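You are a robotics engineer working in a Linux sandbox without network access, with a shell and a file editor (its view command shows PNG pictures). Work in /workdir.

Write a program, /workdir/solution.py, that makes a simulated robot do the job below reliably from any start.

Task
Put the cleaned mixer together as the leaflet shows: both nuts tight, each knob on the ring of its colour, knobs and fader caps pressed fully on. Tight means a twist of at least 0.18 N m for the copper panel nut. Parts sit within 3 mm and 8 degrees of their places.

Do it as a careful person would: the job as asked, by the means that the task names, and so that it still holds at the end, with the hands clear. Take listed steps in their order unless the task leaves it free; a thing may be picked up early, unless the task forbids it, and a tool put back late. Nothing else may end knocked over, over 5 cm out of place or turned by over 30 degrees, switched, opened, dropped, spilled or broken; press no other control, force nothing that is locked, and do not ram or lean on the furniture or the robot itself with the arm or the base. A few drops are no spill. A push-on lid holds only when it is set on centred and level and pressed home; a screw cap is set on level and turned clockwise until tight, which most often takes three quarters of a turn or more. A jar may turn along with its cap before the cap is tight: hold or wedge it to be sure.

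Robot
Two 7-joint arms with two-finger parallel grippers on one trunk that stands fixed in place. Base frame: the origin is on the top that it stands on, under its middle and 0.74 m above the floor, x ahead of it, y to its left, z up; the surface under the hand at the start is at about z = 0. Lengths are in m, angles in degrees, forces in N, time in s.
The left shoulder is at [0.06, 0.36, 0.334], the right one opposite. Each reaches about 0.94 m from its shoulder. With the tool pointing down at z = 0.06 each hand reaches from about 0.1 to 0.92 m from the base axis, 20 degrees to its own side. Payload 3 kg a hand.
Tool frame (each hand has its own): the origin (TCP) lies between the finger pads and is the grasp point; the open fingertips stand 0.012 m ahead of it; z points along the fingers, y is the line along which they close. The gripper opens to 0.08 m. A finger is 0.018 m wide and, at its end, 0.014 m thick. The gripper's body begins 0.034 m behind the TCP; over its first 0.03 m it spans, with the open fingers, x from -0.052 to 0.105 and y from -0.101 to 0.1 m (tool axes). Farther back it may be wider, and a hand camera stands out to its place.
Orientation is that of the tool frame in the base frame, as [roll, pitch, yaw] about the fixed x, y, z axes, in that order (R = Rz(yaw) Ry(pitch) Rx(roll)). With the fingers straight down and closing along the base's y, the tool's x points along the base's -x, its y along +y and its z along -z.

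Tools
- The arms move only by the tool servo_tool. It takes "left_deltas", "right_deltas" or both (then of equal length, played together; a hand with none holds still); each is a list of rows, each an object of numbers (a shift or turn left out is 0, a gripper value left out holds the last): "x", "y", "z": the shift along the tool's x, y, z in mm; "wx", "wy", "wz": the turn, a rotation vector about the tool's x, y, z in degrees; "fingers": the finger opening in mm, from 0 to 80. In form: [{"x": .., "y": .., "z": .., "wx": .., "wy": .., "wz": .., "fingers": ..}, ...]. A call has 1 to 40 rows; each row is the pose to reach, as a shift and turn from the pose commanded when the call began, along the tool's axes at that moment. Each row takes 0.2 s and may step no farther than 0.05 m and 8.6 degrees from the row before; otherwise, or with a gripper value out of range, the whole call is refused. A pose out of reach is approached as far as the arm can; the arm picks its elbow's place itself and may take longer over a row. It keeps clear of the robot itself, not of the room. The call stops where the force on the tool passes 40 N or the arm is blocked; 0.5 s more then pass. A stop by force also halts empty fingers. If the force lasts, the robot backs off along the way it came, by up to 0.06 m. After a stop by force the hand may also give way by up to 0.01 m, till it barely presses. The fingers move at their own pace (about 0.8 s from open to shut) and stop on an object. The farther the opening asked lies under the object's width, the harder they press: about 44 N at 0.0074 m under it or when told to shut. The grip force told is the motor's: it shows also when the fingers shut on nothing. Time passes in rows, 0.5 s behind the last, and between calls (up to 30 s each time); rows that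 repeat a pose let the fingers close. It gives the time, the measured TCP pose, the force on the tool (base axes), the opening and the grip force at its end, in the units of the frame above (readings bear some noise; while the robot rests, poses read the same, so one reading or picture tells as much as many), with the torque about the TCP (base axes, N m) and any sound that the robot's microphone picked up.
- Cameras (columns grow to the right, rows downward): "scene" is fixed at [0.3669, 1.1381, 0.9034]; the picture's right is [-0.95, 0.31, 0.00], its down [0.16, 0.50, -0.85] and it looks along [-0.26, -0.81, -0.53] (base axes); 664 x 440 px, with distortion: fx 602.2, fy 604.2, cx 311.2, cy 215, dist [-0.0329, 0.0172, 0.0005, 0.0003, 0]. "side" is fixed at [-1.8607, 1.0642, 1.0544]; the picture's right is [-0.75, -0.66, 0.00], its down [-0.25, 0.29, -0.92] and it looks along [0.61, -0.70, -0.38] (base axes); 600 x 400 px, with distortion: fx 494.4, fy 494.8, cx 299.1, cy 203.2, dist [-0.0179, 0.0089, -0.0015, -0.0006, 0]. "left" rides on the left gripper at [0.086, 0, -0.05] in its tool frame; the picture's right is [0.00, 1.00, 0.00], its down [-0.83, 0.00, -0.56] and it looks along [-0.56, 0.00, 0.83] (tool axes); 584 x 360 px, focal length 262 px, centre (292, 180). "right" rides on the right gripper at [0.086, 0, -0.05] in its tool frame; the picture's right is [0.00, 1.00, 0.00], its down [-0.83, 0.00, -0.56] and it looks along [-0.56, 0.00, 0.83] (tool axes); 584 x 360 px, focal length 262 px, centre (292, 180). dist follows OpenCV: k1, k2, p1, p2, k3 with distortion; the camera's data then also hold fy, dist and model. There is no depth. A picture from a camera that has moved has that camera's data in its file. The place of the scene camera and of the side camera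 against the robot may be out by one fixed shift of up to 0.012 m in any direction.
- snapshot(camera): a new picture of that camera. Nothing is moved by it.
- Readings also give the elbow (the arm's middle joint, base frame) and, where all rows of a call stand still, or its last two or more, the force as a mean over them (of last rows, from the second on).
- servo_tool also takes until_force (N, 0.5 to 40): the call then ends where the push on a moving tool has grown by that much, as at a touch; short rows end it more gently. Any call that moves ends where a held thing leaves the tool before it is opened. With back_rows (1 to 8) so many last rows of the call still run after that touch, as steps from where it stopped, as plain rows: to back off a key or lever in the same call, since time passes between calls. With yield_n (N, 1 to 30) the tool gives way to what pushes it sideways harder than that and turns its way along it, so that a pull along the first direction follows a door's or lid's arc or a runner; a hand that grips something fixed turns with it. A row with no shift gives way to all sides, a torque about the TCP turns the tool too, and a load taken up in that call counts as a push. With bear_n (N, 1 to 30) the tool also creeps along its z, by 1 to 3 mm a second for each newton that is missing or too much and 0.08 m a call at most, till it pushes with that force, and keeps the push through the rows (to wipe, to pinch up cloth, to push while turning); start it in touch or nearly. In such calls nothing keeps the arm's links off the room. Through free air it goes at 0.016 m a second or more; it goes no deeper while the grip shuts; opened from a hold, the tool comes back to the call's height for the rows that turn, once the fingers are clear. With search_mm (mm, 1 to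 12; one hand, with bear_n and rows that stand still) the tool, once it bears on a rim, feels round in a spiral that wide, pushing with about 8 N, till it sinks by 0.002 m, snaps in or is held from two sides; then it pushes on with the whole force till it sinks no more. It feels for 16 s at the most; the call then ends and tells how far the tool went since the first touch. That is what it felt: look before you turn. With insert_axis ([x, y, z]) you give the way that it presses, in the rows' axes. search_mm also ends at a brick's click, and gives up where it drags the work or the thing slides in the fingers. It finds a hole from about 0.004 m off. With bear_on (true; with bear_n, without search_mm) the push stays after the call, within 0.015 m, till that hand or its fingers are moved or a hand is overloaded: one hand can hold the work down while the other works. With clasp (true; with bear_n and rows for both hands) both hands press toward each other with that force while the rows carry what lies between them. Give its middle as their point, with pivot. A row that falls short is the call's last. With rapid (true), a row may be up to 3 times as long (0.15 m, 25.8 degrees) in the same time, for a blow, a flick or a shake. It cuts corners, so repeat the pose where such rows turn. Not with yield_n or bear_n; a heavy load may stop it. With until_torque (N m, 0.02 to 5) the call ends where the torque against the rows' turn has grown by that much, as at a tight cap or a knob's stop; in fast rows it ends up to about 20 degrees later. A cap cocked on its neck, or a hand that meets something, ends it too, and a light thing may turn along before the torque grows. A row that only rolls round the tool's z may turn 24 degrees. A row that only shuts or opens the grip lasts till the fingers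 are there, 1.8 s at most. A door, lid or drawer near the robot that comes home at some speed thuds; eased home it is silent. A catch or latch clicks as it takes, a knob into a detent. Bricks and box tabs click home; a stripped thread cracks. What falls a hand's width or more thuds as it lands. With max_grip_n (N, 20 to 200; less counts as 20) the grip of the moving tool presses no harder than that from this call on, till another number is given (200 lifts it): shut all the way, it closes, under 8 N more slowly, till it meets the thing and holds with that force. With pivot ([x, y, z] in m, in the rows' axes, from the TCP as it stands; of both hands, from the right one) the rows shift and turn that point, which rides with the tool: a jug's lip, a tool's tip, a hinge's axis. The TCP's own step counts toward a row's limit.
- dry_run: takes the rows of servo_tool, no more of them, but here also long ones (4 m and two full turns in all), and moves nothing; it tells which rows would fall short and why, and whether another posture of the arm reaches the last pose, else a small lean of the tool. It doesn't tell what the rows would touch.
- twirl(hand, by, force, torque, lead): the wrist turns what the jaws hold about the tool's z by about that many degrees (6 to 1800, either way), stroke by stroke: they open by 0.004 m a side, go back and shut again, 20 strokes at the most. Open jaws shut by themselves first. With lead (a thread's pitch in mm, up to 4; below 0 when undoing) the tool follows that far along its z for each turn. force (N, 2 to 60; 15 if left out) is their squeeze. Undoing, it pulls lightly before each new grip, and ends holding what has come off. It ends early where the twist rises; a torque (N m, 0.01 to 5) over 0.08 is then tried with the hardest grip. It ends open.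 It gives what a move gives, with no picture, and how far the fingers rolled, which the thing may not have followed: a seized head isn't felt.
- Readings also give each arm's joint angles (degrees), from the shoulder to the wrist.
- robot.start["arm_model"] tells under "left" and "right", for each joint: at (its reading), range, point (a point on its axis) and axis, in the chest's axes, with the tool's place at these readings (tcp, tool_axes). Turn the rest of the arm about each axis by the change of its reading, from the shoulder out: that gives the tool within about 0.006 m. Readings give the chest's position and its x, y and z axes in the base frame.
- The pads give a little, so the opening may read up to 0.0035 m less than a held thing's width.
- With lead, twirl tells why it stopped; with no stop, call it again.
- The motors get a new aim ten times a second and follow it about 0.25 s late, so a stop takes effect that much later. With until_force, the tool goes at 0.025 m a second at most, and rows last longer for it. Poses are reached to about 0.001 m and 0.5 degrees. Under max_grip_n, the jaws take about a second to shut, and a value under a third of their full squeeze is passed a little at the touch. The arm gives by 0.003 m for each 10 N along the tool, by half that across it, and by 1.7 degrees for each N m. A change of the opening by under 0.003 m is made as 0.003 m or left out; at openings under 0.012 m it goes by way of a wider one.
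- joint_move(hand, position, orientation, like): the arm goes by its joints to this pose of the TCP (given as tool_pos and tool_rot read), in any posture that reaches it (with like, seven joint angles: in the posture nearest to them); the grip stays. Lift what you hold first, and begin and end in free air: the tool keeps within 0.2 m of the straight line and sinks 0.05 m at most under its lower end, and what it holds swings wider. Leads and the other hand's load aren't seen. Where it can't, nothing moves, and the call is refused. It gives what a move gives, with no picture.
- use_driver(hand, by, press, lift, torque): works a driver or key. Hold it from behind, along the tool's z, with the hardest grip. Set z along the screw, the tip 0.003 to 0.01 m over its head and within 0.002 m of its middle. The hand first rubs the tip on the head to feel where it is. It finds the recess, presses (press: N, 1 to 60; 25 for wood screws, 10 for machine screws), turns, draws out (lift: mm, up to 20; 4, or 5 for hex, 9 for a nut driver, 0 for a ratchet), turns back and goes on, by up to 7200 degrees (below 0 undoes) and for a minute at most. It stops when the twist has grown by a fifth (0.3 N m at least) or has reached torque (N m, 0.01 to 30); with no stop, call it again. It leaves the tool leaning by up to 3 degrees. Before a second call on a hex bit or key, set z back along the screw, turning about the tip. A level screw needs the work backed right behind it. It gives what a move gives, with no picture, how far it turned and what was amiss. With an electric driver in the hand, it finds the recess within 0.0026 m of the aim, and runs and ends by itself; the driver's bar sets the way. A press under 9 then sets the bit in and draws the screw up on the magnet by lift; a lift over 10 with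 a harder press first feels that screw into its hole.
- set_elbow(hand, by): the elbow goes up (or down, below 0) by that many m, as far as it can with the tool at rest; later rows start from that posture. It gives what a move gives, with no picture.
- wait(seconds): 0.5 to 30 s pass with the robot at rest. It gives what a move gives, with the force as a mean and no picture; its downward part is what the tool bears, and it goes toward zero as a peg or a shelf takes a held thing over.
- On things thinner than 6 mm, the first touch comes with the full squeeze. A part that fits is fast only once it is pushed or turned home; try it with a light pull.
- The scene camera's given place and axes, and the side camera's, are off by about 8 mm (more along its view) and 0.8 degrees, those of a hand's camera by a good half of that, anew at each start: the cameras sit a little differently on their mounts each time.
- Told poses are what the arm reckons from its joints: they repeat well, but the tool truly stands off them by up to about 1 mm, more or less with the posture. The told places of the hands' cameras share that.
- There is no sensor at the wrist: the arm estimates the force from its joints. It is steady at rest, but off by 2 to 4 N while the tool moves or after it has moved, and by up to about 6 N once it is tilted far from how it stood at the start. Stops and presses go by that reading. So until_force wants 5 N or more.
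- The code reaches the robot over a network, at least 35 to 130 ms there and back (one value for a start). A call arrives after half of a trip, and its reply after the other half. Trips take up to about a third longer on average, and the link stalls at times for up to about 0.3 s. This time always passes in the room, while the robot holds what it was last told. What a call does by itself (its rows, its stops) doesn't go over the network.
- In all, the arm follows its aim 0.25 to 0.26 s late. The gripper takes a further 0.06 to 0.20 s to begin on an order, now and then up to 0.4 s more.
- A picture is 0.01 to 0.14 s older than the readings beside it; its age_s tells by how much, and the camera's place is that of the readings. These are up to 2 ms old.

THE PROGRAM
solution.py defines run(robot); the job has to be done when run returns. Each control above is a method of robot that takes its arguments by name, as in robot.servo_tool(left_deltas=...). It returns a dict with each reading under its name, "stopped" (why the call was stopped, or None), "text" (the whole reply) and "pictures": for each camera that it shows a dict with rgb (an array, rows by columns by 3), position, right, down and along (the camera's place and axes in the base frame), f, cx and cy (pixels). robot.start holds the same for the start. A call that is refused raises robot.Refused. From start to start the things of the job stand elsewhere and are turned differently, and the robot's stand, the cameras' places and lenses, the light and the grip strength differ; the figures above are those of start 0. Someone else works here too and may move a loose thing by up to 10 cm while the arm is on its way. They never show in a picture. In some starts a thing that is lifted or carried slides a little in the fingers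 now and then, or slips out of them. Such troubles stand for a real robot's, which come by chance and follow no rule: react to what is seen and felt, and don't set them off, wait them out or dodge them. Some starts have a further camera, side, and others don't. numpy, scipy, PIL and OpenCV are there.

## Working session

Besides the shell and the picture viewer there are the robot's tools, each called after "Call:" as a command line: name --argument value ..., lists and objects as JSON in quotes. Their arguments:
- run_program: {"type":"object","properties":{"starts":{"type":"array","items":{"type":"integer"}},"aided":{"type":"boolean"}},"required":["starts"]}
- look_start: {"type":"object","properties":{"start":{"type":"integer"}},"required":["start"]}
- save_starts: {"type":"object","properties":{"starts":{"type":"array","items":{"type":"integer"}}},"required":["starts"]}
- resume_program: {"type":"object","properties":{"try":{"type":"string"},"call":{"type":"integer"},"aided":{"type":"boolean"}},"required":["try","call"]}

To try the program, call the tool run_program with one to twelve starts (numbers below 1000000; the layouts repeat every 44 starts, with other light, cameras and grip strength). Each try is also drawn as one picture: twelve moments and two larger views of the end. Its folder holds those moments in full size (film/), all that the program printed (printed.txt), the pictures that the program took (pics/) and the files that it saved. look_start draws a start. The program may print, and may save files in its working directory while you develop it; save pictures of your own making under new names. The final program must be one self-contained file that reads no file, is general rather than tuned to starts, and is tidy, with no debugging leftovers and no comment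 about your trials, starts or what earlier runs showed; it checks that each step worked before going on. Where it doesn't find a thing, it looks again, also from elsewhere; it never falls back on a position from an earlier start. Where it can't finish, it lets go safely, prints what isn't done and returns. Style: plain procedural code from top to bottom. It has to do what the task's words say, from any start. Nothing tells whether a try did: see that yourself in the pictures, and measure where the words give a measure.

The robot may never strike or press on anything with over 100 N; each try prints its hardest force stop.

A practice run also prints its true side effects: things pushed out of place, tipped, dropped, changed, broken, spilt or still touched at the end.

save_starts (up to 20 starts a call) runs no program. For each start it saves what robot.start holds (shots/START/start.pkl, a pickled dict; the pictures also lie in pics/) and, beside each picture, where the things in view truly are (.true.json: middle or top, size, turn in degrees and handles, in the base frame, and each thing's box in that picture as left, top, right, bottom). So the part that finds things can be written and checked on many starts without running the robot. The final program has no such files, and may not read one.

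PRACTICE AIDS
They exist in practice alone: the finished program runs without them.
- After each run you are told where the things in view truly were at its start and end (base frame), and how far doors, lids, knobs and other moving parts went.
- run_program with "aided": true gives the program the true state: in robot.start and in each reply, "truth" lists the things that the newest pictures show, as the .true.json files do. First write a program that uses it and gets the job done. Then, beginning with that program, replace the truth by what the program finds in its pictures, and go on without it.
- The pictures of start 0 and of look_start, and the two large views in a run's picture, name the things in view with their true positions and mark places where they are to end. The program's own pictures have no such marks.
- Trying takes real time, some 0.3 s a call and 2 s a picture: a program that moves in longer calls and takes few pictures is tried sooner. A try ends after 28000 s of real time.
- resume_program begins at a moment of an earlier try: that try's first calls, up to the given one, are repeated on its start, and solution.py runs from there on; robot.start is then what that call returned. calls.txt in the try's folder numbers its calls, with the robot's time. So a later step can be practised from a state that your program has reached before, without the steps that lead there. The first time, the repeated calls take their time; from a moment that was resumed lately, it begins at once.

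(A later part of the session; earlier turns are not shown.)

```bash
cd /workdir; cat src/45_scene.py src/50_parts.py
```

```text
# ------------------------------------------------------------------ what stands where

# Things are dicts with their 'kind' and 'pose', fitted ones also with their 'place' on the mixer.
# 'rest' is where the panel lay at first, on its strips. 'board' is where the case stood at first, on the work board.
SCENE = {}
SEAT_Z = {'card': PCB, 'panel': 24 * MM, 'nut': 31 * MM, 'blue': 35 * MM, 'white': 35 * MM, 'cap': 34 * MM}     # in the case's frame
MAP_CORNER, MAP_SIZE = np.array([-0.2, -0.9]), (1000, 1800)      # a height map with 1 mm cells
CASE_BODY = [box((-85, 85), (-105, 105), (-18, -15))] + [box((x - 7, x + 7), (-80, 80), (-18, 0)) for x in (-PIN_X, PIN_X)] + \
            [box((x - 3, x + 3), (y - 3, y + 3), (22, 32)) for x, y in STUDS] + CASE['boxes']
CARD_BODY = [box((x, x + 24), (-20, 20), (-1.6, 0)) for x in range(-72, 72, 24)] + CARD['boxes']
PANEL_BODY = [box((-85, 85), (y, y + 30), (-2, 0)) for y in range(-105, 105, 30)] + PANEL['boxes']
FIXTURES = {'board': [box((-205, 105), (-400, 400), (-30, -18))], 'case': CASE_BODY, 'rest': [box((-75, 75), (-90, 90), (-14, -2))],
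            'leaflet': [box((x - 3, 190), (-220, 220), (0, min(2 * x + 8, 275))) for x in range(0, 136, 4)]}
MODEL = {'card': CARD, 'panel': PANEL}


def seat_on(case, kind, place):
    return case @ pose((place[0] * MM, place[1] * MM, SEAT_Z[kind]))


def is_fitted(kind, place):
    return any(thing['kind'] == kind and thing['place'] == place for thing in SCENE['fitted'])


def loose(kind):
    return [thing for thing in SCENE['cards'] + SCENE['loose'] if thing['kind'] == kind]


def forget(thing):
    for name in ('cards', 'loose', 'fitted'):
        SCENE[name] = [other for other in SCENE[name] if other is not thing]


def note_fitted(thing, place):
    forget(thing)
    thing.update(place=place, pose=seat_on(SCENE['case'], thing['kind'], place), views=[])
    SCENE['fitted'].append(thing)


def level_at(T, z):
    return pose((*T[:2, 3], z), turn('z', yaw_of(T)))


def note_case(case):
    """Takes a new pose of the case into the scene, with all that is fitted to it."""
    SCENE['case'] = level_at(case, BOARD_Z + RAIL_Z)
    for thing in SCENE['fitted']:
        thing['pose'] = seat_on(SCENE['case'], thing['kind'], thing['place'])


def mixer_model(in_the_way=()):
    """The outline of the case with all that is fitted so far."""
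    edges, boxes = [CASE['edges']], CASE['boxes'] + list(in_the_way)
    for thing in SCENE['fitted']:
        kind, offset = thing['kind'], seat_on(np.eye(4), thing['kind'], thing['place'])[:3, 3]
        if kind in MODEL:
            edges.append(MODEL[kind]['edges'] + np.r_[offset, np.zeros(7)])
            boxes += [b + offset for b in (CARD_BODY if kind == 'card' else PANEL_BODY)]
        else:
            boxes.append(offset + np.outer((-0.5, 0.5), SIZE[kind]))
    return {'edges': np.vstack(edges), 'boxes': boxes}


def case_near(views, rough):
    """The case's pose from a rough one, with the share of its edges that agree."""
    if abs(yaw_of(rough)) > 90:
        rough = rough @ pose(rot=turn('z', 180))
    model, shifts = mixer_model(), (0, -10, 10, -20, 20, -30, 30) + ((-55, 55) if is_fitted('panel', (0, 0)) else ())
    return max((fit(views, model, rough @ pose((0, y * MM, 0)), (20, 20, 1, 0.1, 0.1, 10)) for y in shifts), key=lambda r: r[1])


def corners(low_high):
    return np.array([(x, y, z) for x in low_high[:, 0] for y in low_high[:, 1] for z in low_high[:, 2]])


def solids(without):
    """The corner points of everything that the hand has to keep clear of."""
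    found = [apply(SCENE[name], corners(b)) for name, boxes in FIXTURES.items() for b in boxes]
    for thing in SCENE['cards'] + SCENE['loose'] + SCENE['fitted'] + [SCENE['panel']]:
        if not any(thing is other for other in without):
            found += [apply(thing['pose'], points) for points in BODY[thing['kind']]]
    return found


def relief(margin=0.0, without=()):
    """Height map of the scene, with everything grown sideways by the margin."""
    heights = np.zeros(MAP_SIZE, np.float32)
    for points in sorted(solids(without), key=lambda p: p[:, 2].max()):
        cells = np.round((points[:, :2] - MAP_CORNER)[:, ::-1] / MM).astype(np.int32)
        cv2.fillConvexPoly(heights, cv2.convexHull(cells), float(points[:, 2].max()))
    size = 2 * round(margin / MM) + 1
    return cv2.dilate(heights, cv2.getStructuringElement(cv2.MORPH_ELLIPSE, (size, size)))


def ground(heights, points):
    cells = np.clip(np.round((points[..., :2] - MAP_CORNER) / MM).astype(int), 0, np.array(MAP_SIZE) - 1)
    return heights[cells[..., 0], cells[..., 1]]


def headroom(heights, points):
    """How far the points are above the height map, at the least."""
    return (points[..., 2] - ground(heights, points)).min(-1)


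# ------------------------------------------------------------------ the small parts
# A skin has one row per surface point: place (3), normal (3), area, and whether it belongs to the part's mark.
# The origin is the middle of the part and z points to its top.

def lathe(profile, step=1.2):
    """Skin of a round part from its outline: (radius, height, mark) from the top's middle to the bottom's."""
    rows = []
    for (r0, z0, mark), (r1, z1, _) in zip(profile, profile[1:]):
        length = np.hypot(r1 - r0, z1 - z0)
        bands = max(1, round(length / step))
        for s in (np.arange(bands) + 0.5) / bands:
            r, z = r0 + s * (r1 - r0), z0 + s * (z1 - z0)
            count = max(4, round(2 * np.pi * r / step))
            for a in (np.arange(count) + s * bands / 2) * 2 * np.pi / count:
                out, up = (z0 - z1) / length, (r1 - r0) / length
                rows.append([r * np.cos(a), r * np.sin(a), z, out * np.cos(a), out * np.sin(a), up,
                             2 * np.pi * r / count * length / bands, mark])
    return np.array(rows) * [MM, MM, MM, 1, 1, 1, 1, 1]


def brick(size, stripe, step=1.15):
    """Skin of a box with a stripe across its top."""
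    rows = []
    for k in range(3):
        u, v = (np.linspace(-n / 2, n / 2, 2 * round(n / step) + 1)[1::2] for n in (size[(k + 1) % 3], size[(k + 2) % 3]))
        for side in (-1, 1):
            for a in u:
                for b in v:
                    point = np.roll([side * size[k] / 2, a, b], k)
                    rows.append(np.r_[point * MM, side * np.eye(3)[k], (u[1] - u[0]) * (v[1] - v[0]),
                                      k == 2 and side > 0 and abs(point[0]) < stripe / 2])
    return np.array(rows)


NAMES = {'nut': 'nut', 'blue': 'blue knob', 'white': 'white knob', 'cap': 'fader cap'}
SMALL_STEPS = [('nut', stud) for stud in STUDS] + \
              [(kind, (x, y)) for kind, x in (('blue', BLUE_X), ('white', WHITE_X), ('cap', LEVER_X)) for y in CHANNELS]
KNOB_SKIN = lathe([(0, 9, 1), (5, 9, 0), (7.8, 9, 0), (8.4, -9, 0), (0, -9, 0)])
SKIN = {'nut': lathe([(0, 7, 1), (2.8, 7, 0), (11.8, 7, 0), (11.8, -3, 0), (6, -7, 0), (2.8, -7, 1), (0, -7, 0)], 1.4),
        'blue': KNOB_SKIN, 'white': KNOB_SKIN, 'cap': brick((22, 14, 15), 3)}
SIZE = {kind: np.array(size) * MM for kind, size in
        {'nut': (24, 24, 14), 'blue': (17, 17, 18), 'white': (17, 17, 18), 'cap': (22, 14, 15)}.items()}
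BODY = {'card': [corners(b) for b in CARD_BODY], 'panel': [corners(b) for b in PANEL_BODY],
        **{kind: [skin[::3, :3]] for kind, skin in SKIN.items()}}
MARK = {kind: {'edges': edges, 'boxes': []} for kind, edges in {       # the outline of what each part has on its top
    'nut': circle(0, 0, 7, 3, -LIGHT, 14), 'blue': circle(0, 0, 9, 5, np.array([1, 0, 0]), 16),
    'white': circle(0, 0, 9, -5.1, LIGHT, 28, wall=-1),
    'cap': rectangle((-1, 1), (-7, 7), 7.5, np.array([0, 0.5, 0.5]), step=2)}.items()}
NUT_FACES = {angle: {'edges': np.vstack([MARK['nut']['edges'], circle(0, 0, z, 11.7, np.array([1, -0.5, -0.5]), 20)]), 'boxes': []}
             for angle, z in ((0, 7), (180, 3))}                       # its hole and rim, upright and upside down
CHANCE = np.random.default_rng(0)


def hues(rgb):
    """Per kind of part, how much each pixel has its colour, with the least that counts."""
    light = np.log(rgb + 6)
    red, yellow = light[..., 0] - light[..., 1], light[..., 1] - light[..., 2]
    glare = ramp(rgb.mean(-1), 155, 190) * ramp(yellow, 0.03, 0.09)
    return {'nut': (np.maximum(np.minimum(red - 0.3 * yellow, 0.8 * yellow + 0.05), 0.32 * glare), 0.2),
            'cap': (np.minimum(red - yellow, red + 0.15), 0.25),
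            'blue': (np.minimum(-yellow, 0.8 * (red - yellow) + 0.3), 0.15),
            'white': (-np.abs(red + yellow - 0.03) - 0.5 * np.abs(red - yellow), -0.25)}


def pixel_rays(view, pixels, depth):
    uv = (pixels - view['centre']) / view['f']
    return apply(eye(view), np.concatenate([uv, np.ones(uv.shape[:-1] + (1,))], -1) * depth)


def accounted_for(view, pixels):
    """Which of the pixels show the panel's coloured rings or a small part that is fitted already."""
    mask = np.zeros(view['rgb'].shape[:2], np.float32)
    shapes = [apply(SCENE['panel']['pose'], circle(x, y, 0, 14, LIGHT, 16)[:, :3]) for x in (BLUE_X, WHITE_X) for y in CHANNELS]
    shapes += [apply(part['pose'], 1.15 * BODY[part['kind']][0]) for part in SCENE['fitted'] if part['kind'] in SKIN]
    for points in shapes:
        if apply(inv(eye(view)), points)[:, 2].min() > 0.02:
            cv2.fillConvexPoly(mask, cv2.convexHull(np.int32(np.round(project(view, points)))), 1)
    return sample(mask, pixels) > 0.5


def evidence(view, kind, centre):
    """For the picture's patch round a part: how much each pixel speaks for its body and for its mark (-1 to 1)."""
    depth = apply(inv(eye(view)), centre)[2]
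    scale = view['f'] / max(depth, 0.05) * MM
    half = int(32 * scale)
    corner = np.round(project(view, centre)) - half
    pixels = corner + np.stack(np.meshgrid(*[np.arange(2 * half + 1)] * 2), -1)
    seen = visible(view, pixel_rays(view, pixels.reshape(-1, 2), depth)).reshape(pixels.shape[:2])
    seen &= ~accounted_for(view, pixels)
    radius = norm(pixels - corner - half) / scale
    if seen[radius < 12].mean() < 0.35 or not seen[radius > 20].any():
        return None
    rgb = sample(view['rgb'], pixels)
    hue, least = hues(rgb)[kind]
    inside, outside = np.percentile(hue[seen & (radius < 12)], 80), np.percentile(hue[seen & (radius > 20)], 65)
    middle = np.clip(0.5 * (inside + outside), least - 0.15, least + 0.2)
    own = ramp(hue, *(middle + np.array([-1, 1]) * np.clip(0.25 * (inside - outside), 0.025, 0.1)))
    shine = rgb.min(-1) if kind in ('blue', 'cap') else rgb.mean(-1)
    core = seen & (radius < 12) & (own > 0.5)
    level = np.percentile(shine[core], 70 if kind == 'white' else 50) if core.any() else 100
    if kind in ('blue', 'cap'):
        near = cv2.blur(own, (int(7 * scale) | 1,) * 2)
        mark = ramp(shine / (level + 8), 1.25, 1.9) * ramp(cv2.dilate(near, np.ones((int(7 * scale) | 1,) * 2)), 0.2, 0.4)
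        mark *= ramp(rgb[..., 2] / rgb[..., 1], 0.8, 0.9)
    else:
        mark = ramp(shine / level, 0.75, 0.5) * (ramp(hue, -0.6, -0.35) if kind == 'white' else 1)
    body = 2 * own - 1 if kind == 'nut' else 2 * own * (1 - mark) - 1
    mark = 2 * mark - 1
    return {'corner': corner, 'body': np.float32(body * seen), 'mark': np.float32(mark * seen), 'depth': depth,
            'seen': np.float32(seen), 'view': view}


def cover(patch, skin, places, turns):
    """For many poses at once: the evidence under the part's image, and the most that it could be."""
    view = patch['view']
    camera = inv(eye(view))
    R, t = np.float32(camera[:3, :3] @ turns).transpose(0, 2, 1), np.float32(apply(camera, places))[:, None]
    skin = np.float32(skin)
    points, normals = skin[:, :3] @ R + t, skin[:, 3:6] @ R
    depth = points[..., 2]
    area = np.maximum(-(points * normals).sum(-1), 0) * skin[:, 6] * (patch['depth'] ** 2 / depth ** 3)
    pixels = points[..., :2] / depth[..., None] * view['f'] + np.float32(view['centre'] - patch['corner'])
    body, mark, seen = np.moveaxis(sample(np.dstack([patch[k] for k in ('body', 'mark', 'seen')]), pixels), -1, 0)
    total = skin[:, 6].sum() / 4
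    return (area * np.where(skin[:, 7] > 0, 1.5 * mark, body)).sum(1) / total, (area * seen).sum(1) / total


def lean(kind, turns):
    """How far (degrees) the part leans from the nearest way in which it can lie flat."""
    up = np.abs(turns[..., 2, :])
    flat = up.max(-1) if kind == 'cap' else np.maximum(up[..., 2], norm(up[..., :2]))
    return np.degrees(np.arccos(np.clip(flat, 0, 1)))


def improve(score, T, spread, rounds, count):
    """Random search round the pose, with a spread (mm and degrees, base axes) that narrows from round to round."""
    place, rot = T[:3, 3], T[:3, :3]
    for k in range(rounds):
        steps = CHANCE.normal(size=(count, 6)) * np.r_[np.multiply(spread[:3], MM), np.radians(spread[3:])] * 0.78 ** k
        steps[0] = 0
        step = steps[np.argsort(-score(place + steps[:, :3], spin(steps[:, 3:]) @ rot))[:max(2, count // 12)]].mean(0)
        place, rot = place + step[:3], spin(step[3:]) @ rot
    return score(place[None], rot[None])[0], pose(place, rot)


def ways_to_lie(kind):
    if kind == 'cap':
        return [turn('z', yaw) @ turn(axis, angle) for axis, angle, span in (('x', 0, 180), ('x', 180, 180), ('x', 90, 360), ('y', 90, 360))
                for yaw in range(0, span, 45)]
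    return [np.eye(3), turn('x', 180)] + [turn('z', yaw) @ turn('x', 90) for yaw in range(0, 360, 45)]


def agreement(view, part):
    """How well the part stands out at its pose in the view (up to 1), or None if the view doesn't show the place."""
    T, skin = part['pose'], SKIN[part['kind']]
    patch = evidence(view, part['kind'], T[:3, 3])
    if patch is None:
        return None
    found, most = cover(patch, skin, T[None, :3, 3], T[None, :3, :3])
    outside = np.ones(patch['seen'].shape, np.uint8)
    cv2.fillConvexPoly(outside, cv2.convexHull(np.int32(np.round(project(view, apply(T, skin[:, :3])) - patch['corner']))), 0)
    away = cv2.distanceTransform(outside, cv2.DIST_L2, 3) * patch['depth'] / view['f']
    ring = (away > 2.5 * MM) & (away < 10 * MM) & (patch['seen'] > 0)
    return found[0] / most[0] - 0.75 * (patch['body'][ring].mean() + 1) if most[0] > 0.3 and ring.any() else None


def fit_part(part, views, heights):
    """Finds how a loose part lies, from the views that show it."""
    kind, skin, centre = part['kind'], SKIN[part['kind']], part['pose'][:3, 3]
    patches = sorted(filter(None, (evidence(view, kind, centre) for view in views)), key=lambda p: p['depth'])[:3]
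    if not patches:
        return
    weights = np.array([p['depth'] ** -2 for p in patches])

    def gaps(places, turns):
        return headroom(heights, skin[::5, :3] @ turns.transpose(0, 2, 1) + places[:, None])

    def score(places, turns, every=1):
        seen = sum(w * cover(p, skin[::every], places, turns)[0] for w, p in zip(weights, patches)) / weights.sum()
        return seen - 0.012 * np.minimum(np.abs(gaps(places, turns)) / MM, 4) - 0.004 * np.minimum(lean(kind, turns), 12)

    floor = ground(heights, centre)
    starts = [pose((*centre[:2], floor - (skin[:, :3] @ rot[2]).min()), rot) for rot in ways_to_lie(kind)] + [part['pose']]
    rough = [improve(lambda p, r: score(p, r, 3), T, (3, 3, 1, 3, 3, 16), 5, 30) for T in starts]
    rough.sort(key=lambda r: -r[0])
    fine = [improve(score, T, spread, 12, 48) for _, T in rough[:3] for spread in ((1, 1, 1, 2, 2, 8), (2, 2, 3, 16, 16, 12))]
    T = max(fine, key=lambda r: r[0])[1]
    alike = [T @ pose(rot=turn('x', angle)) for angle in range(0, 360, 90 if kind == 'cap' else 180)]
    T = max((improve(score, T, (0.7, 0.7, 0.7, 4, 4, 4), 8, 48) for T in alike), key=lambda r: r[0])[1]
    if lean(kind, T[:3, :3]) < 7:
        T = squared(kind, T, UP)
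        sink = gaps(T[None, :3, 3], T[None, :3, :3])[0]
        if abs(sink) < 4 * MM:
            T = improve(score, raised(T, -sink), (0.8, 0.8, 0, 0, 0, 3), 8, 36)[1]
    part['pose'] = T


def squared(kind, T, direction):
    """The part turned by the least angle that makes it lie flat against a face that looks in the direction."""
    own = direction @ T[:3, :3]
    if kind == 'cap' or abs(own[2]) > 0.7:
        axis = np.eye(3)[np.argmax(np.abs(own))] * np.sign(own[np.argmax(np.abs(own))])
    else:
        axis = unit(own * (1, 1, 0))
    return pose(T[:3, 3], spin(swing(T[:3, :3] @ axis, direction)) @ T[:3, :3])


def spots(view, kind, z):
    """Places on the level z where a patch of the kind's colour and size stands out, with how well it does."""
    cell = 1.5 * MM
    middle = on_level(view, view['centre'], z)
    places = np.stack(np.broadcast_arrays(*[middle[i] + np.expand_dims(np.arange(-230, 231) * cell, i) for i in (0, 1)], z), -1)
    pixels = project(view, places)
    hue, least = hues(sample(view['rgb'], pixels))[kind]
    seen = visible(view, places[::3, ::3].reshape(-1, 3)).reshape(154, 154)
    seen = cv2.erode(cv2.resize(np.float32(seen), hue.shape), np.ones((9, 9))) > 0.99
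    around = cv2.blur(np.float32(hue), (41, 41))
    own = np.float32(ramp(hue, least - 0.03, least + 0.03) * ramp(hue - around, 0.02, 0.08) * ~accounted_for(view, pixels))
    radius = norm(np.stack(np.meshgrid(*[np.arange(-17, 18)] * 2), -1)) * cell
    core, ring = radius < 0.45 * SIZE[kind][:2].mean(), (radius > 0.019) & (radius < 0.025)
    score = cv2.filter2D(own, -1, np.float32(core / core.sum() - 1.5 * ring / ring.sum())) * seen
    score = cv2.GaussianBlur(np.float32(score), (0, 0), 1)
    peaks = (score == cv2.dilate(score, np.ones((17, 17)))) & (score > 0.35)
    return sorted(zip(score[peaks], places[peaks]), key=lambda s: -s[0])
```

```bash
cd /workdir; cat src/80_handle.py src/85_large.py
```

```text
# ------------------------------------------------------------------ taking hold and letting go

PITCHES = np.array([0, 15, -15, 25, -24, 34, -28, 41, 45, 48, 52])
PITCHED = np.array([downward((0, 0, 0), 0, pitch)[:3, :3] for pitch in PITCHES])
SYMMETRY = {'card': 360, 'panel': 360, 'nut': 5, 'blue': 5, 'white': 5, 'cap': 180}
STROKE = 90     # degrees that a nut is turned at a time


def tool_at_seat(hand, kind, held, seat):
    options = [seat @ pose(rot=turn('z', angle)) @ inv(held) for angle in range(0, 360, SYMMETRY[kind])]
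    wanted = yaw_of(seat) + (STROKE / 2 if kind == 'nut' else 0)
    return min(options, key=lambda T: abs(wrap(lean_and_roll(T)[1] - wanted)) + 0.1 * abs(wrist_at(hand, T) + 45))


def set_down_costs(kind, held):
    """For each pitch of the tool: how far from upright the held part would come to rest, as a cost."""
    turns = PITCHED @ held[:3, :3]
    leaning, quarters = lean(kind, turns), np.round(np.arccos(np.clip(turns[:, 2, 2], -1, 1)) / (np.pi / 2))
    return np.where(leaning < 25, 100 * quarters + 2 * leaning + 0.2 * np.abs(PITCHES), 1000)


def large_grasps(thing):
    """A card is held by its middle pot and the panel by a handle, over its centre of mass."""
    if thing['kind'] == 'card':
        holds = [(abs(pitch) * 2 + yaw / 20, 14, downward((WHITE_X * MM, 0, (15 + abs(pitch) / 8) * MM), yaw, pitch))
                 for yaw in (0, 180) for pitch in (0, 14, -14)]
    else:
        holds = [(yaw / 4 - y / 10, 9, downward((0, y * MM, 24 * MM), yaw)) for yaw in (0, 180) for y in (92.5, -92.5)]
    return [{'cost': cost, 'tool': thing['pose'] @ hold, 'held': inv(hold), 'width': width * MM, 'opening': 0.03,
             'lift': 0.5 * MM, 'straight': True} for cost, width, hold in holds]


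def small_grasps(part):
    """Straight from above, the part can be put on at once; held in any other way, it is first stood up elsewhere."""
    kind, P, grasps = part['kind'], part['pose'], []
    axis = P[:3, np.argmin(np.abs(P[2, :3])) if kind == 'cap' else 2]
    first = np.degrees(np.arctan2(axis[1], axis[0])) if abs(axis[2]) < 0.95 else 0
    for yaw in first + np.arange(0, 360, 15):
        across = turn('z', yaw)[:, 1]
        gripped = squared(kind, P, across)
        skew = gap(P, gripped)[1]
        span, width = (np.ptp(SKIN[kind][:, :3] @ (across @ T[:3, :3])) for T in (P, gripped))
        for pitch in PITCHES if skew < 35 else ():
            middle = downward(P[:3, 3], yaw, pitch) @ pose((0, 0, -7.5 * MM))
            later = set_down_costs(kind, inv(middle) @ gripped)[(PITCHES > -28) & (PITCHES < 52)].min()
            for shift, play in ((0, 11), (0, 6), (4, 9), (-4, 9), (8, 9), (-8, 9)):
                T = middle @ pose((shift * MM, 0, 0))
                straight = tilt_of(P) < 5 and skew < 5 and pitch == 0 and shift == 0
                cost = 4 * (11 - play) + (0.5 * width / MM if straight else 100 + later + 0.3 * abs(pitch) + 1.5 * skew + 0.75 * shift ** 2)
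                grasps.append({'cost': cost, 'tool': T, 'held': inv(T) @ gripped, 'width': width - MM, 'opening': span + play * MM,
                               'lift': P[2, 3] - 1.5 * MM - apply(T, FINGER)[:, 2].min(), 'straight': straight})
    return grasps


def effort(hand, T):
    """The cost of taking that hand to T."""
    return 50 * strain(hand, T) + 8 * is_parked(hand) + 0.08 * abs(wrist_at(hand, T) - wrist_at(hand, tool(hand))) + \
        0.1 * gap(tool(hand), T)[1] * (norm((tool(hand) - T)[:2, 3]) < 0.04)


def first_feasible(robot, options, thing, seat=None):
    """The cheapest option that has room and that the arm can follow. An option may be lifted a little for room."""
    heights, failed = relief(2 * MM, [thing]), thing.setdefault('failed', [])
    ranked = [(option['cost'] + effort(hand, option['tool']), hand, option) for option in options if option['cost'] < 1000 for hand in option.get('hands', HANDS)]
    tries = 0
    for _, hand, option in sorted(ranked, key=lambda r: r[0]):
        points = hull(option['opening'])
        lift = max(0, 2 * MM - clearance(hand, option['tool'], points, heights))
        stops = [raised(option['tool'], lift)]
        alike = [T for h, T in failed if h == hand and np.less(gap(T, stops[0]), (0.015, 8)).all()]
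        if lift > option['lift'] or any(strain(hand, stops[0]) > strain(hand, T) - 0.1 for T in alike):
            continue
        if seat is not None and option['straight']:
            stops.append(tool_at_seat(hand, thing['kind'], option['held'], seat))
            if clearance(hand, stops[1], points, heights) < 0 and thing['kind'] in ('card', 'panel'):
                continue
        if max(strain(hand, T) for T in stops) >= 1:
            continue
        if can_follow(robot, hand, stops):
            return dict(option, hand=hand, tool=stops[0], held=inv(stops[0]) @ option['tool'] @ option['held'])
        failed.append((hand, stops[0]))
        tries += 1
        if tries > 40:
            break
    return None


def pick_up(robot, thing, seat):
    """Takes hold of the thing. Gives the grasp, or else why not: 'blocked', 'gone' or 'missed'."""
    looked = None
    for _ in range(6):
        grasp = first_feasible(robot, (small_grasps if thing['kind'] in SKIN else large_grasps)(thing), thing, seat)
        if grasp is None:
            note('no grasp for', thing['kind'], show(thing['pose']))
            return 'blocked'
        hand, T = grasp['hand'], grasp['tool']
        note('grasp', thing['kind'], hand, describe(T), 'straight' if grasp['straight'] else 'move', 'cost %d' % grasp['cost'], 'open %.0f' % (grasp['opening'] / MM))
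        if looked != hand or norm((tool(hand) - T)[:2, 3]) > 0.03 or gap(tool(hand), T)[1] > 32:
            if travel(robot, hand, raised(T, 0.06), fingers=0.06):
                thing['failed'].append((hand, T))
                rise(robot, hand, 0.03)
            elif inspect(robot, hand, thing):
                looked = hand
            else:
                return 'gone'
            continue
        move(robot, {hand: raised(T, tool(hand)[2, 3] - T[2, 3])}, 0.02, grasp['opening'])
        if lower(robot, hand, T, 0.005) < 3 * MM and norm((tool(hand) - T)[:2, 3]) < 3 * MM:
            actual = inv(tool(hand)) @ T @ grasp['held']
            actual[1, 3] = grasp['held'][1, 3]
            grip(robot, hand, 0)
            note('gripped %.1f for %.1f' % (opening(hand) / MM, grasp['width'] / MM), NOW[hand + '_gripper_force'], 'off', (tool(hand) - T)[:3, 3] / MM)
            if abs(opening(hand) - grasp['width']) < (2.5 if grasp['straight'] else 8) * MM:
                return dict(grasp, held=actual)
            grip(robot, hand, grasp['opening'])
        else:
            thing['failed'].append((hand, T))
        rise(robot, hand, 0.06)
        looked = None
    return 'missed'


def carry(robot, grasp, thing, goal):
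    """Takes the held thing to above the tool's goal; tells whether it got there."""
    for _ in range(2):
        stop = travel(robot, grasp['hand'], goal, thing, grasp['held'])
        if not stop or not still_held(robot, grasp):
            break
        rise(robot, grasp['hand'], 0.02)
    return not stop and still_held(robot, grasp)


def still_held(robot, grasp):
    if abs(opening(grasp['hand']) - grasp['width']) > 2.5 * MM:
        NOW.update(robot.wait(seconds=0.5))
    return holding(grasp['hand'])


def let_go(robot, grasp, play=9 * MM):
    hand = grasp['hand']
    grip(robot, hand, opening(hand) + play, max_grip_n=200)
    rise(robot, hand, 0.045)


def free_places(part, room, radius):
    """Places on the board near the part, with that much room round them and that far from the arms' columns."""
    free = cv2.distanceTransform(np.uint8(relief(without=[part]) < BOARD_Z + 3 * MM), cv2.DIST_L2, 3) * MM
    places = apply(SCENE['board'], lattice((-165, 45), (-360, 360), (0, 0), 30))
    column = np.min([norm(from_shoulder(hand, places.T).T) for hand in HANDS], 0)
    costs = 100 * norm(places - part['pose'][:3, 3]) + 1500 * (np.maximum(room - ground(free, places), 0) + np.maximum(radius - column, 0))
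    return [(costs[k], places[k]) for k in np.argsort(costs)[:8]]


def set_down(robot, grasp, part):
    """Puts a small part down where there is room, as near to upright as the hand can turn it."""
    hand, held, kind, options = grasp['hand'], grasp['held'], part['kind'], []
    rise(robot, hand, 0.04)
    for pitch, cost in zip(PITCHES, set_down_costs(kind, held)):
        for place_cost, place in free_places(part, *((0.13, 0.33) if cost > 90 or abs(pitch) > 30 else (0.06, 0.3))) if cost < 1000 else ():
            for yaw in range(-180, 180, 30):
                T = downward((0, 0, 0), yaw, pitch)
                offset = np.r_[(T @ held)[:2, 3], apply(T @ held, BODY[kind][0])[:, 2].min()]
                options.append({'cost': cost + 0.3 * place_cost, 'tool': pose(np.r_[place[:2], BOARD_Z] - offset) @ T, 'held': held,
                                'opening': opening(hand) + 0.014, 'lift': 5 * MM, 'hands': [hand]})
    part['failed'] = []
    for _ in range(3):
        option = holding(hand) and first_feasible(robot, options, part)
        if option:
            note('set down', kind, describe(option['tool']), 'cost %d' % option['cost'])
            if carry(robot, grasp, part, raised(option['tool'], 0.03)):
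                lower(robot, hand, option['tool'], 0.003, 0.5 * MM)
                break
            part['failed'].append((hand, option['tool']))
    else:
        put_under(robot, grasp, part)
    part.update(pose=squared(kind, tool(hand) @ held, UP), views=[], failed=[], sure=1)
    arrived = holding(hand)
    let_go(robot, grasp, 0.014)
    return arrived


def put_under(robot, grasp, thing):
    """Lowers a held thing straight down till it rests on something."""
    hand = grasp['hand']
    if holding(hand):
        T = tool(hand)
        lower(robot, hand, raised(T, -apply(T, hull(opening(hand), thing['kind'], grasp['held']))[:, 2].min()), 0.003)


# ------------------------------------------------------------------ cards and panel

def check_hold(robot, grasp, thing):
    """Measures how a card or the panel hangs in the fingers; tells whether it was seen."""
    hand, model = grasp['hand'], MODEL[thing['kind']]
    view, expected = look(robot, hand), tool(hand) @ grasp['held']
    T, share = fit([view], model, expected, (3, 3, 3, 5, 5, 3), (8, 5, 3, 2))
    if share < 0.8:
        starts = [tool(hand) @ pose((x, 0, z), turn('y', angle)) @ grasp['held']
                  for x in (-4 * MM, 4 * MM) for z in (0, 5 * MM) for angle in (0, -8, 8, -16, 16)]
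        starts += [tool(hand) @ pose(rot=turn('x', angle)) @ grasp['held'] for angle in (-5, 5, -10, 10)]
        T, share = max([(T, share)] + [fit([view], model, S, (5, 3, 5, 5, 8, 3), (10, 8, 5, 3, 2)) for S in starts], key=lambda r: r[1])
    note('in hand', six_of(inv(expected) @ T) * [1000, 1000, 1000, 57.3, 57.3, 57.3], round(share, 2), check(thing['kind'], T))
    if share > 0.45:
        grasp['held'] = inv(tool(hand)) @ T
    return share > 0.45


def hover(robot, grasp, thing, seat):
    """Brings the held card or panel level and square, just over its seat, until a last look finds it so."""
    hand = grasp['hand']
    for _ in range(4):
        if not still_held(robot, grasp) or not check_hold(robot, grasp, thing):
            return False
        goal = raised(seat, 0.025) @ inv(grasp['held'])
        if tilt_of(goal @ pose(rot=DOWN)) > 28:
            return False
        if np.less(gap(tool(hand), goal), (2.5 * MM, 1)).all():
            return not settle(robot, hand, goal)
        move(robot, {hand: raised(goal, max(0, tool(hand)[2, 3] - goal[2, 3]))}, 0.01)
        lower(robot, hand, goal, 0.005)
    return False


def lower_into(robot, grasp, thing, seat):
    """Takes the held card or panel to its seat and lets it down onto it; tells whether it is down."""
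    hand = grasp['hand']
    for shift in ((0, 0), (0, 0), (1, 1), (-1, -1), (1, -1), (-1, 1)):
        move(robot, {hand: raised(tool(hand), 0.035)}, 0.008)
        if not still_held(robot, grasp):
            return False
        check_hold(robot, grasp, thing)
        aim = seat @ pose((*np.multiply(shift, 0.8 * MM), 0))
        if not carry(robot, grasp, thing, raised(aim, 0.025) @ inv(grasp['held'])) or not hover(robot, grasp, thing, aim):
            return False
        goal = aim @ inv(grasp['held'])
        lower(robot, hand, raised(goal, 0.017), 0.004)
        height = lower(robot, hand, goal, MM, 3 * MM)
        note('down to %.1f' % (height / MM))
        if height < 2.5 * MM or not holding(hand):
            return still_held(robot, grasp)
    return False


def give_back(robot, grasp, thing):
    """Lays the panel on its strips again, or a card where it was taken from; if it has slipped, notes where."""
    hand = grasp['hand']
    if holding(hand):
        rise(robot, hand, 0.03)
        check_hold(robot, grasp, thing)
        place = SCENE['rest'] if thing['kind'] == 'panel' else squared('cap', thing['pose'], UP)
        if place[2, 3] < PANEL_Z + 0.003 and carry(robot, grasp, thing, raised(place, 0.03) @ inv(grasp['held'])):
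            check_hold(robot, grasp, thing)
            goal = place @ inv(grasp['held'])
            move(robot, {hand: raised(goal, tool(hand)[2, 3] - goal[2, 3])}, 0.01)
            lower(robot, hand, goal, 0.002, 3 * MM)
        else:
            put_under(robot, grasp, thing)
    T = tool(hand) @ grasp['held']
    thing['pose'] = raised(T, min(0, ground(relief(without=[thing]), T[:3, 3]) + 0.002 - T[2, 3]))
    let_go(robot, grasp, 0.016)


def is_seated(robot, hand, thing, seat):
    """Looks whether the card or panel lies in its seat, and notes its pose."""
    model = MODEL[thing['kind']]
    for distance, pitch in ((0.17 if thing['kind'] == 'card' else 0.21, 20), (0.2, 30)):
        T, share = fit([view_of(robot, hand, seat[:3, 3], distance, 0, pitch)], model, seat, (10, 10, 5, 5, 5, 5))
        worst = norm(apply(T, model['edges'][:, :3]) - apply(seat, model['edges'][:, :3])).max()
        note('seated?', thing['kind'], show(T), 'seat', show(seat), round(share, 2), 'worst %.1f' % (worst / MM), check(thing['kind'], T))
        thing['pose'] = T if share > 0.6 else seat
        if share > 0.6 and worst < 3.5 * MM:
            return True
    return False


def fit_card(robot, place):
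    near = apply(SCENE['board'], (0, -0.3, 0))
    for _ in range(8):
        if not SCENE['cards'] and not find_cards(robot, near):
            return False
        card = min(SCENE['cards'], key=lambda c: c.get('trouble', 0) + gap(c['pose'], SCENE['case'])[0])
        grasp = pick_up(robot, card, seat_on(SCENE['case'], 'card', place))
        if isinstance(grasp, dict):
            hand = grasp['hand']
            seat = seat_on(MEASURED[hand], 'card', place)
            if lower_into(robot, grasp, card, seat):
                let_go(robot, grasp, 0.016)
                if is_seated(robot, hand, card, seat):
                    note_fitted(card, place)
                    return True
            else:
                give_back(robot, grasp, card)
            check_cards(robot, hand)
        near = card['pose'][:3, 3]
        card.update(trouble=card.get('trouble', 0) + (grasp == 'blocked'), failed=[])
        if grasp != 'blocked':
            forget(card)
            find_cards(robot, near, len(SCENE['cards']) + 1)
    return False


def check_cards(robot, hand):
    """After a mishap: measures the case again, and counts a card that has left its pins as loose."""
    before = MEASURED[hand]
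    measure_case(robot, hand)
    MEASURED[OTHER[hand]] = MEASURED[hand] @ inv(before) @ MEASURED[OTHER[hand]]
    for card in SCENE['fitted']:
        if not is_seated(robot, hand, card, seat_on(MEASURED[hand], 'card', card['place'])):
            forget(card)
            SCENE['cards'].append(card)


def fit_cards(robot):
    for _ in range(7):
        empty = [(0, y) for y in reversed(CHANNELS) if not is_fitted('card', (0, y))]
        if not empty or not fit_card(robot, empty[0]):
            return not empty
    return False


def fit_panel(robot):
    """Seats the panel. If it won't go on, it is laid aside again while the cards are checked."""
    panel = SCENE['panel']
    for _ in range(8):
        aside = gap(panel['pose'], SCENE['case'])[0] > 0.2
        grasp = pick_up(robot, panel, seat_on(SCENE['case'], 'panel', (0, 0)))
        if isinstance(grasp, dict):
            hand = grasp['hand']
            seat = seat_on(MEASURED[hand], 'panel', (0, 0))
            if aside and lower_into(robot, grasp, panel, seat):
                let_go(robot, grasp, 0.02)
                if is_seated(robot, hand, panel, seat):
                    note_fitted(panel, (0, 0))
                    return True
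            else:
                give_back(robot, grasp, panel)
        panel['failed'] = []
        if not find_panel(robot, hand_for(panel['pose'][:3, 3] + (0, 0.1, 0))):
            return False
        if isinstance(grasp, dict) and gap(panel['pose'], SCENE['case'])[0] > 0.2:
            check_cards(robot, hand)
            if not fit_cards(robot):
                return False
    return False
```

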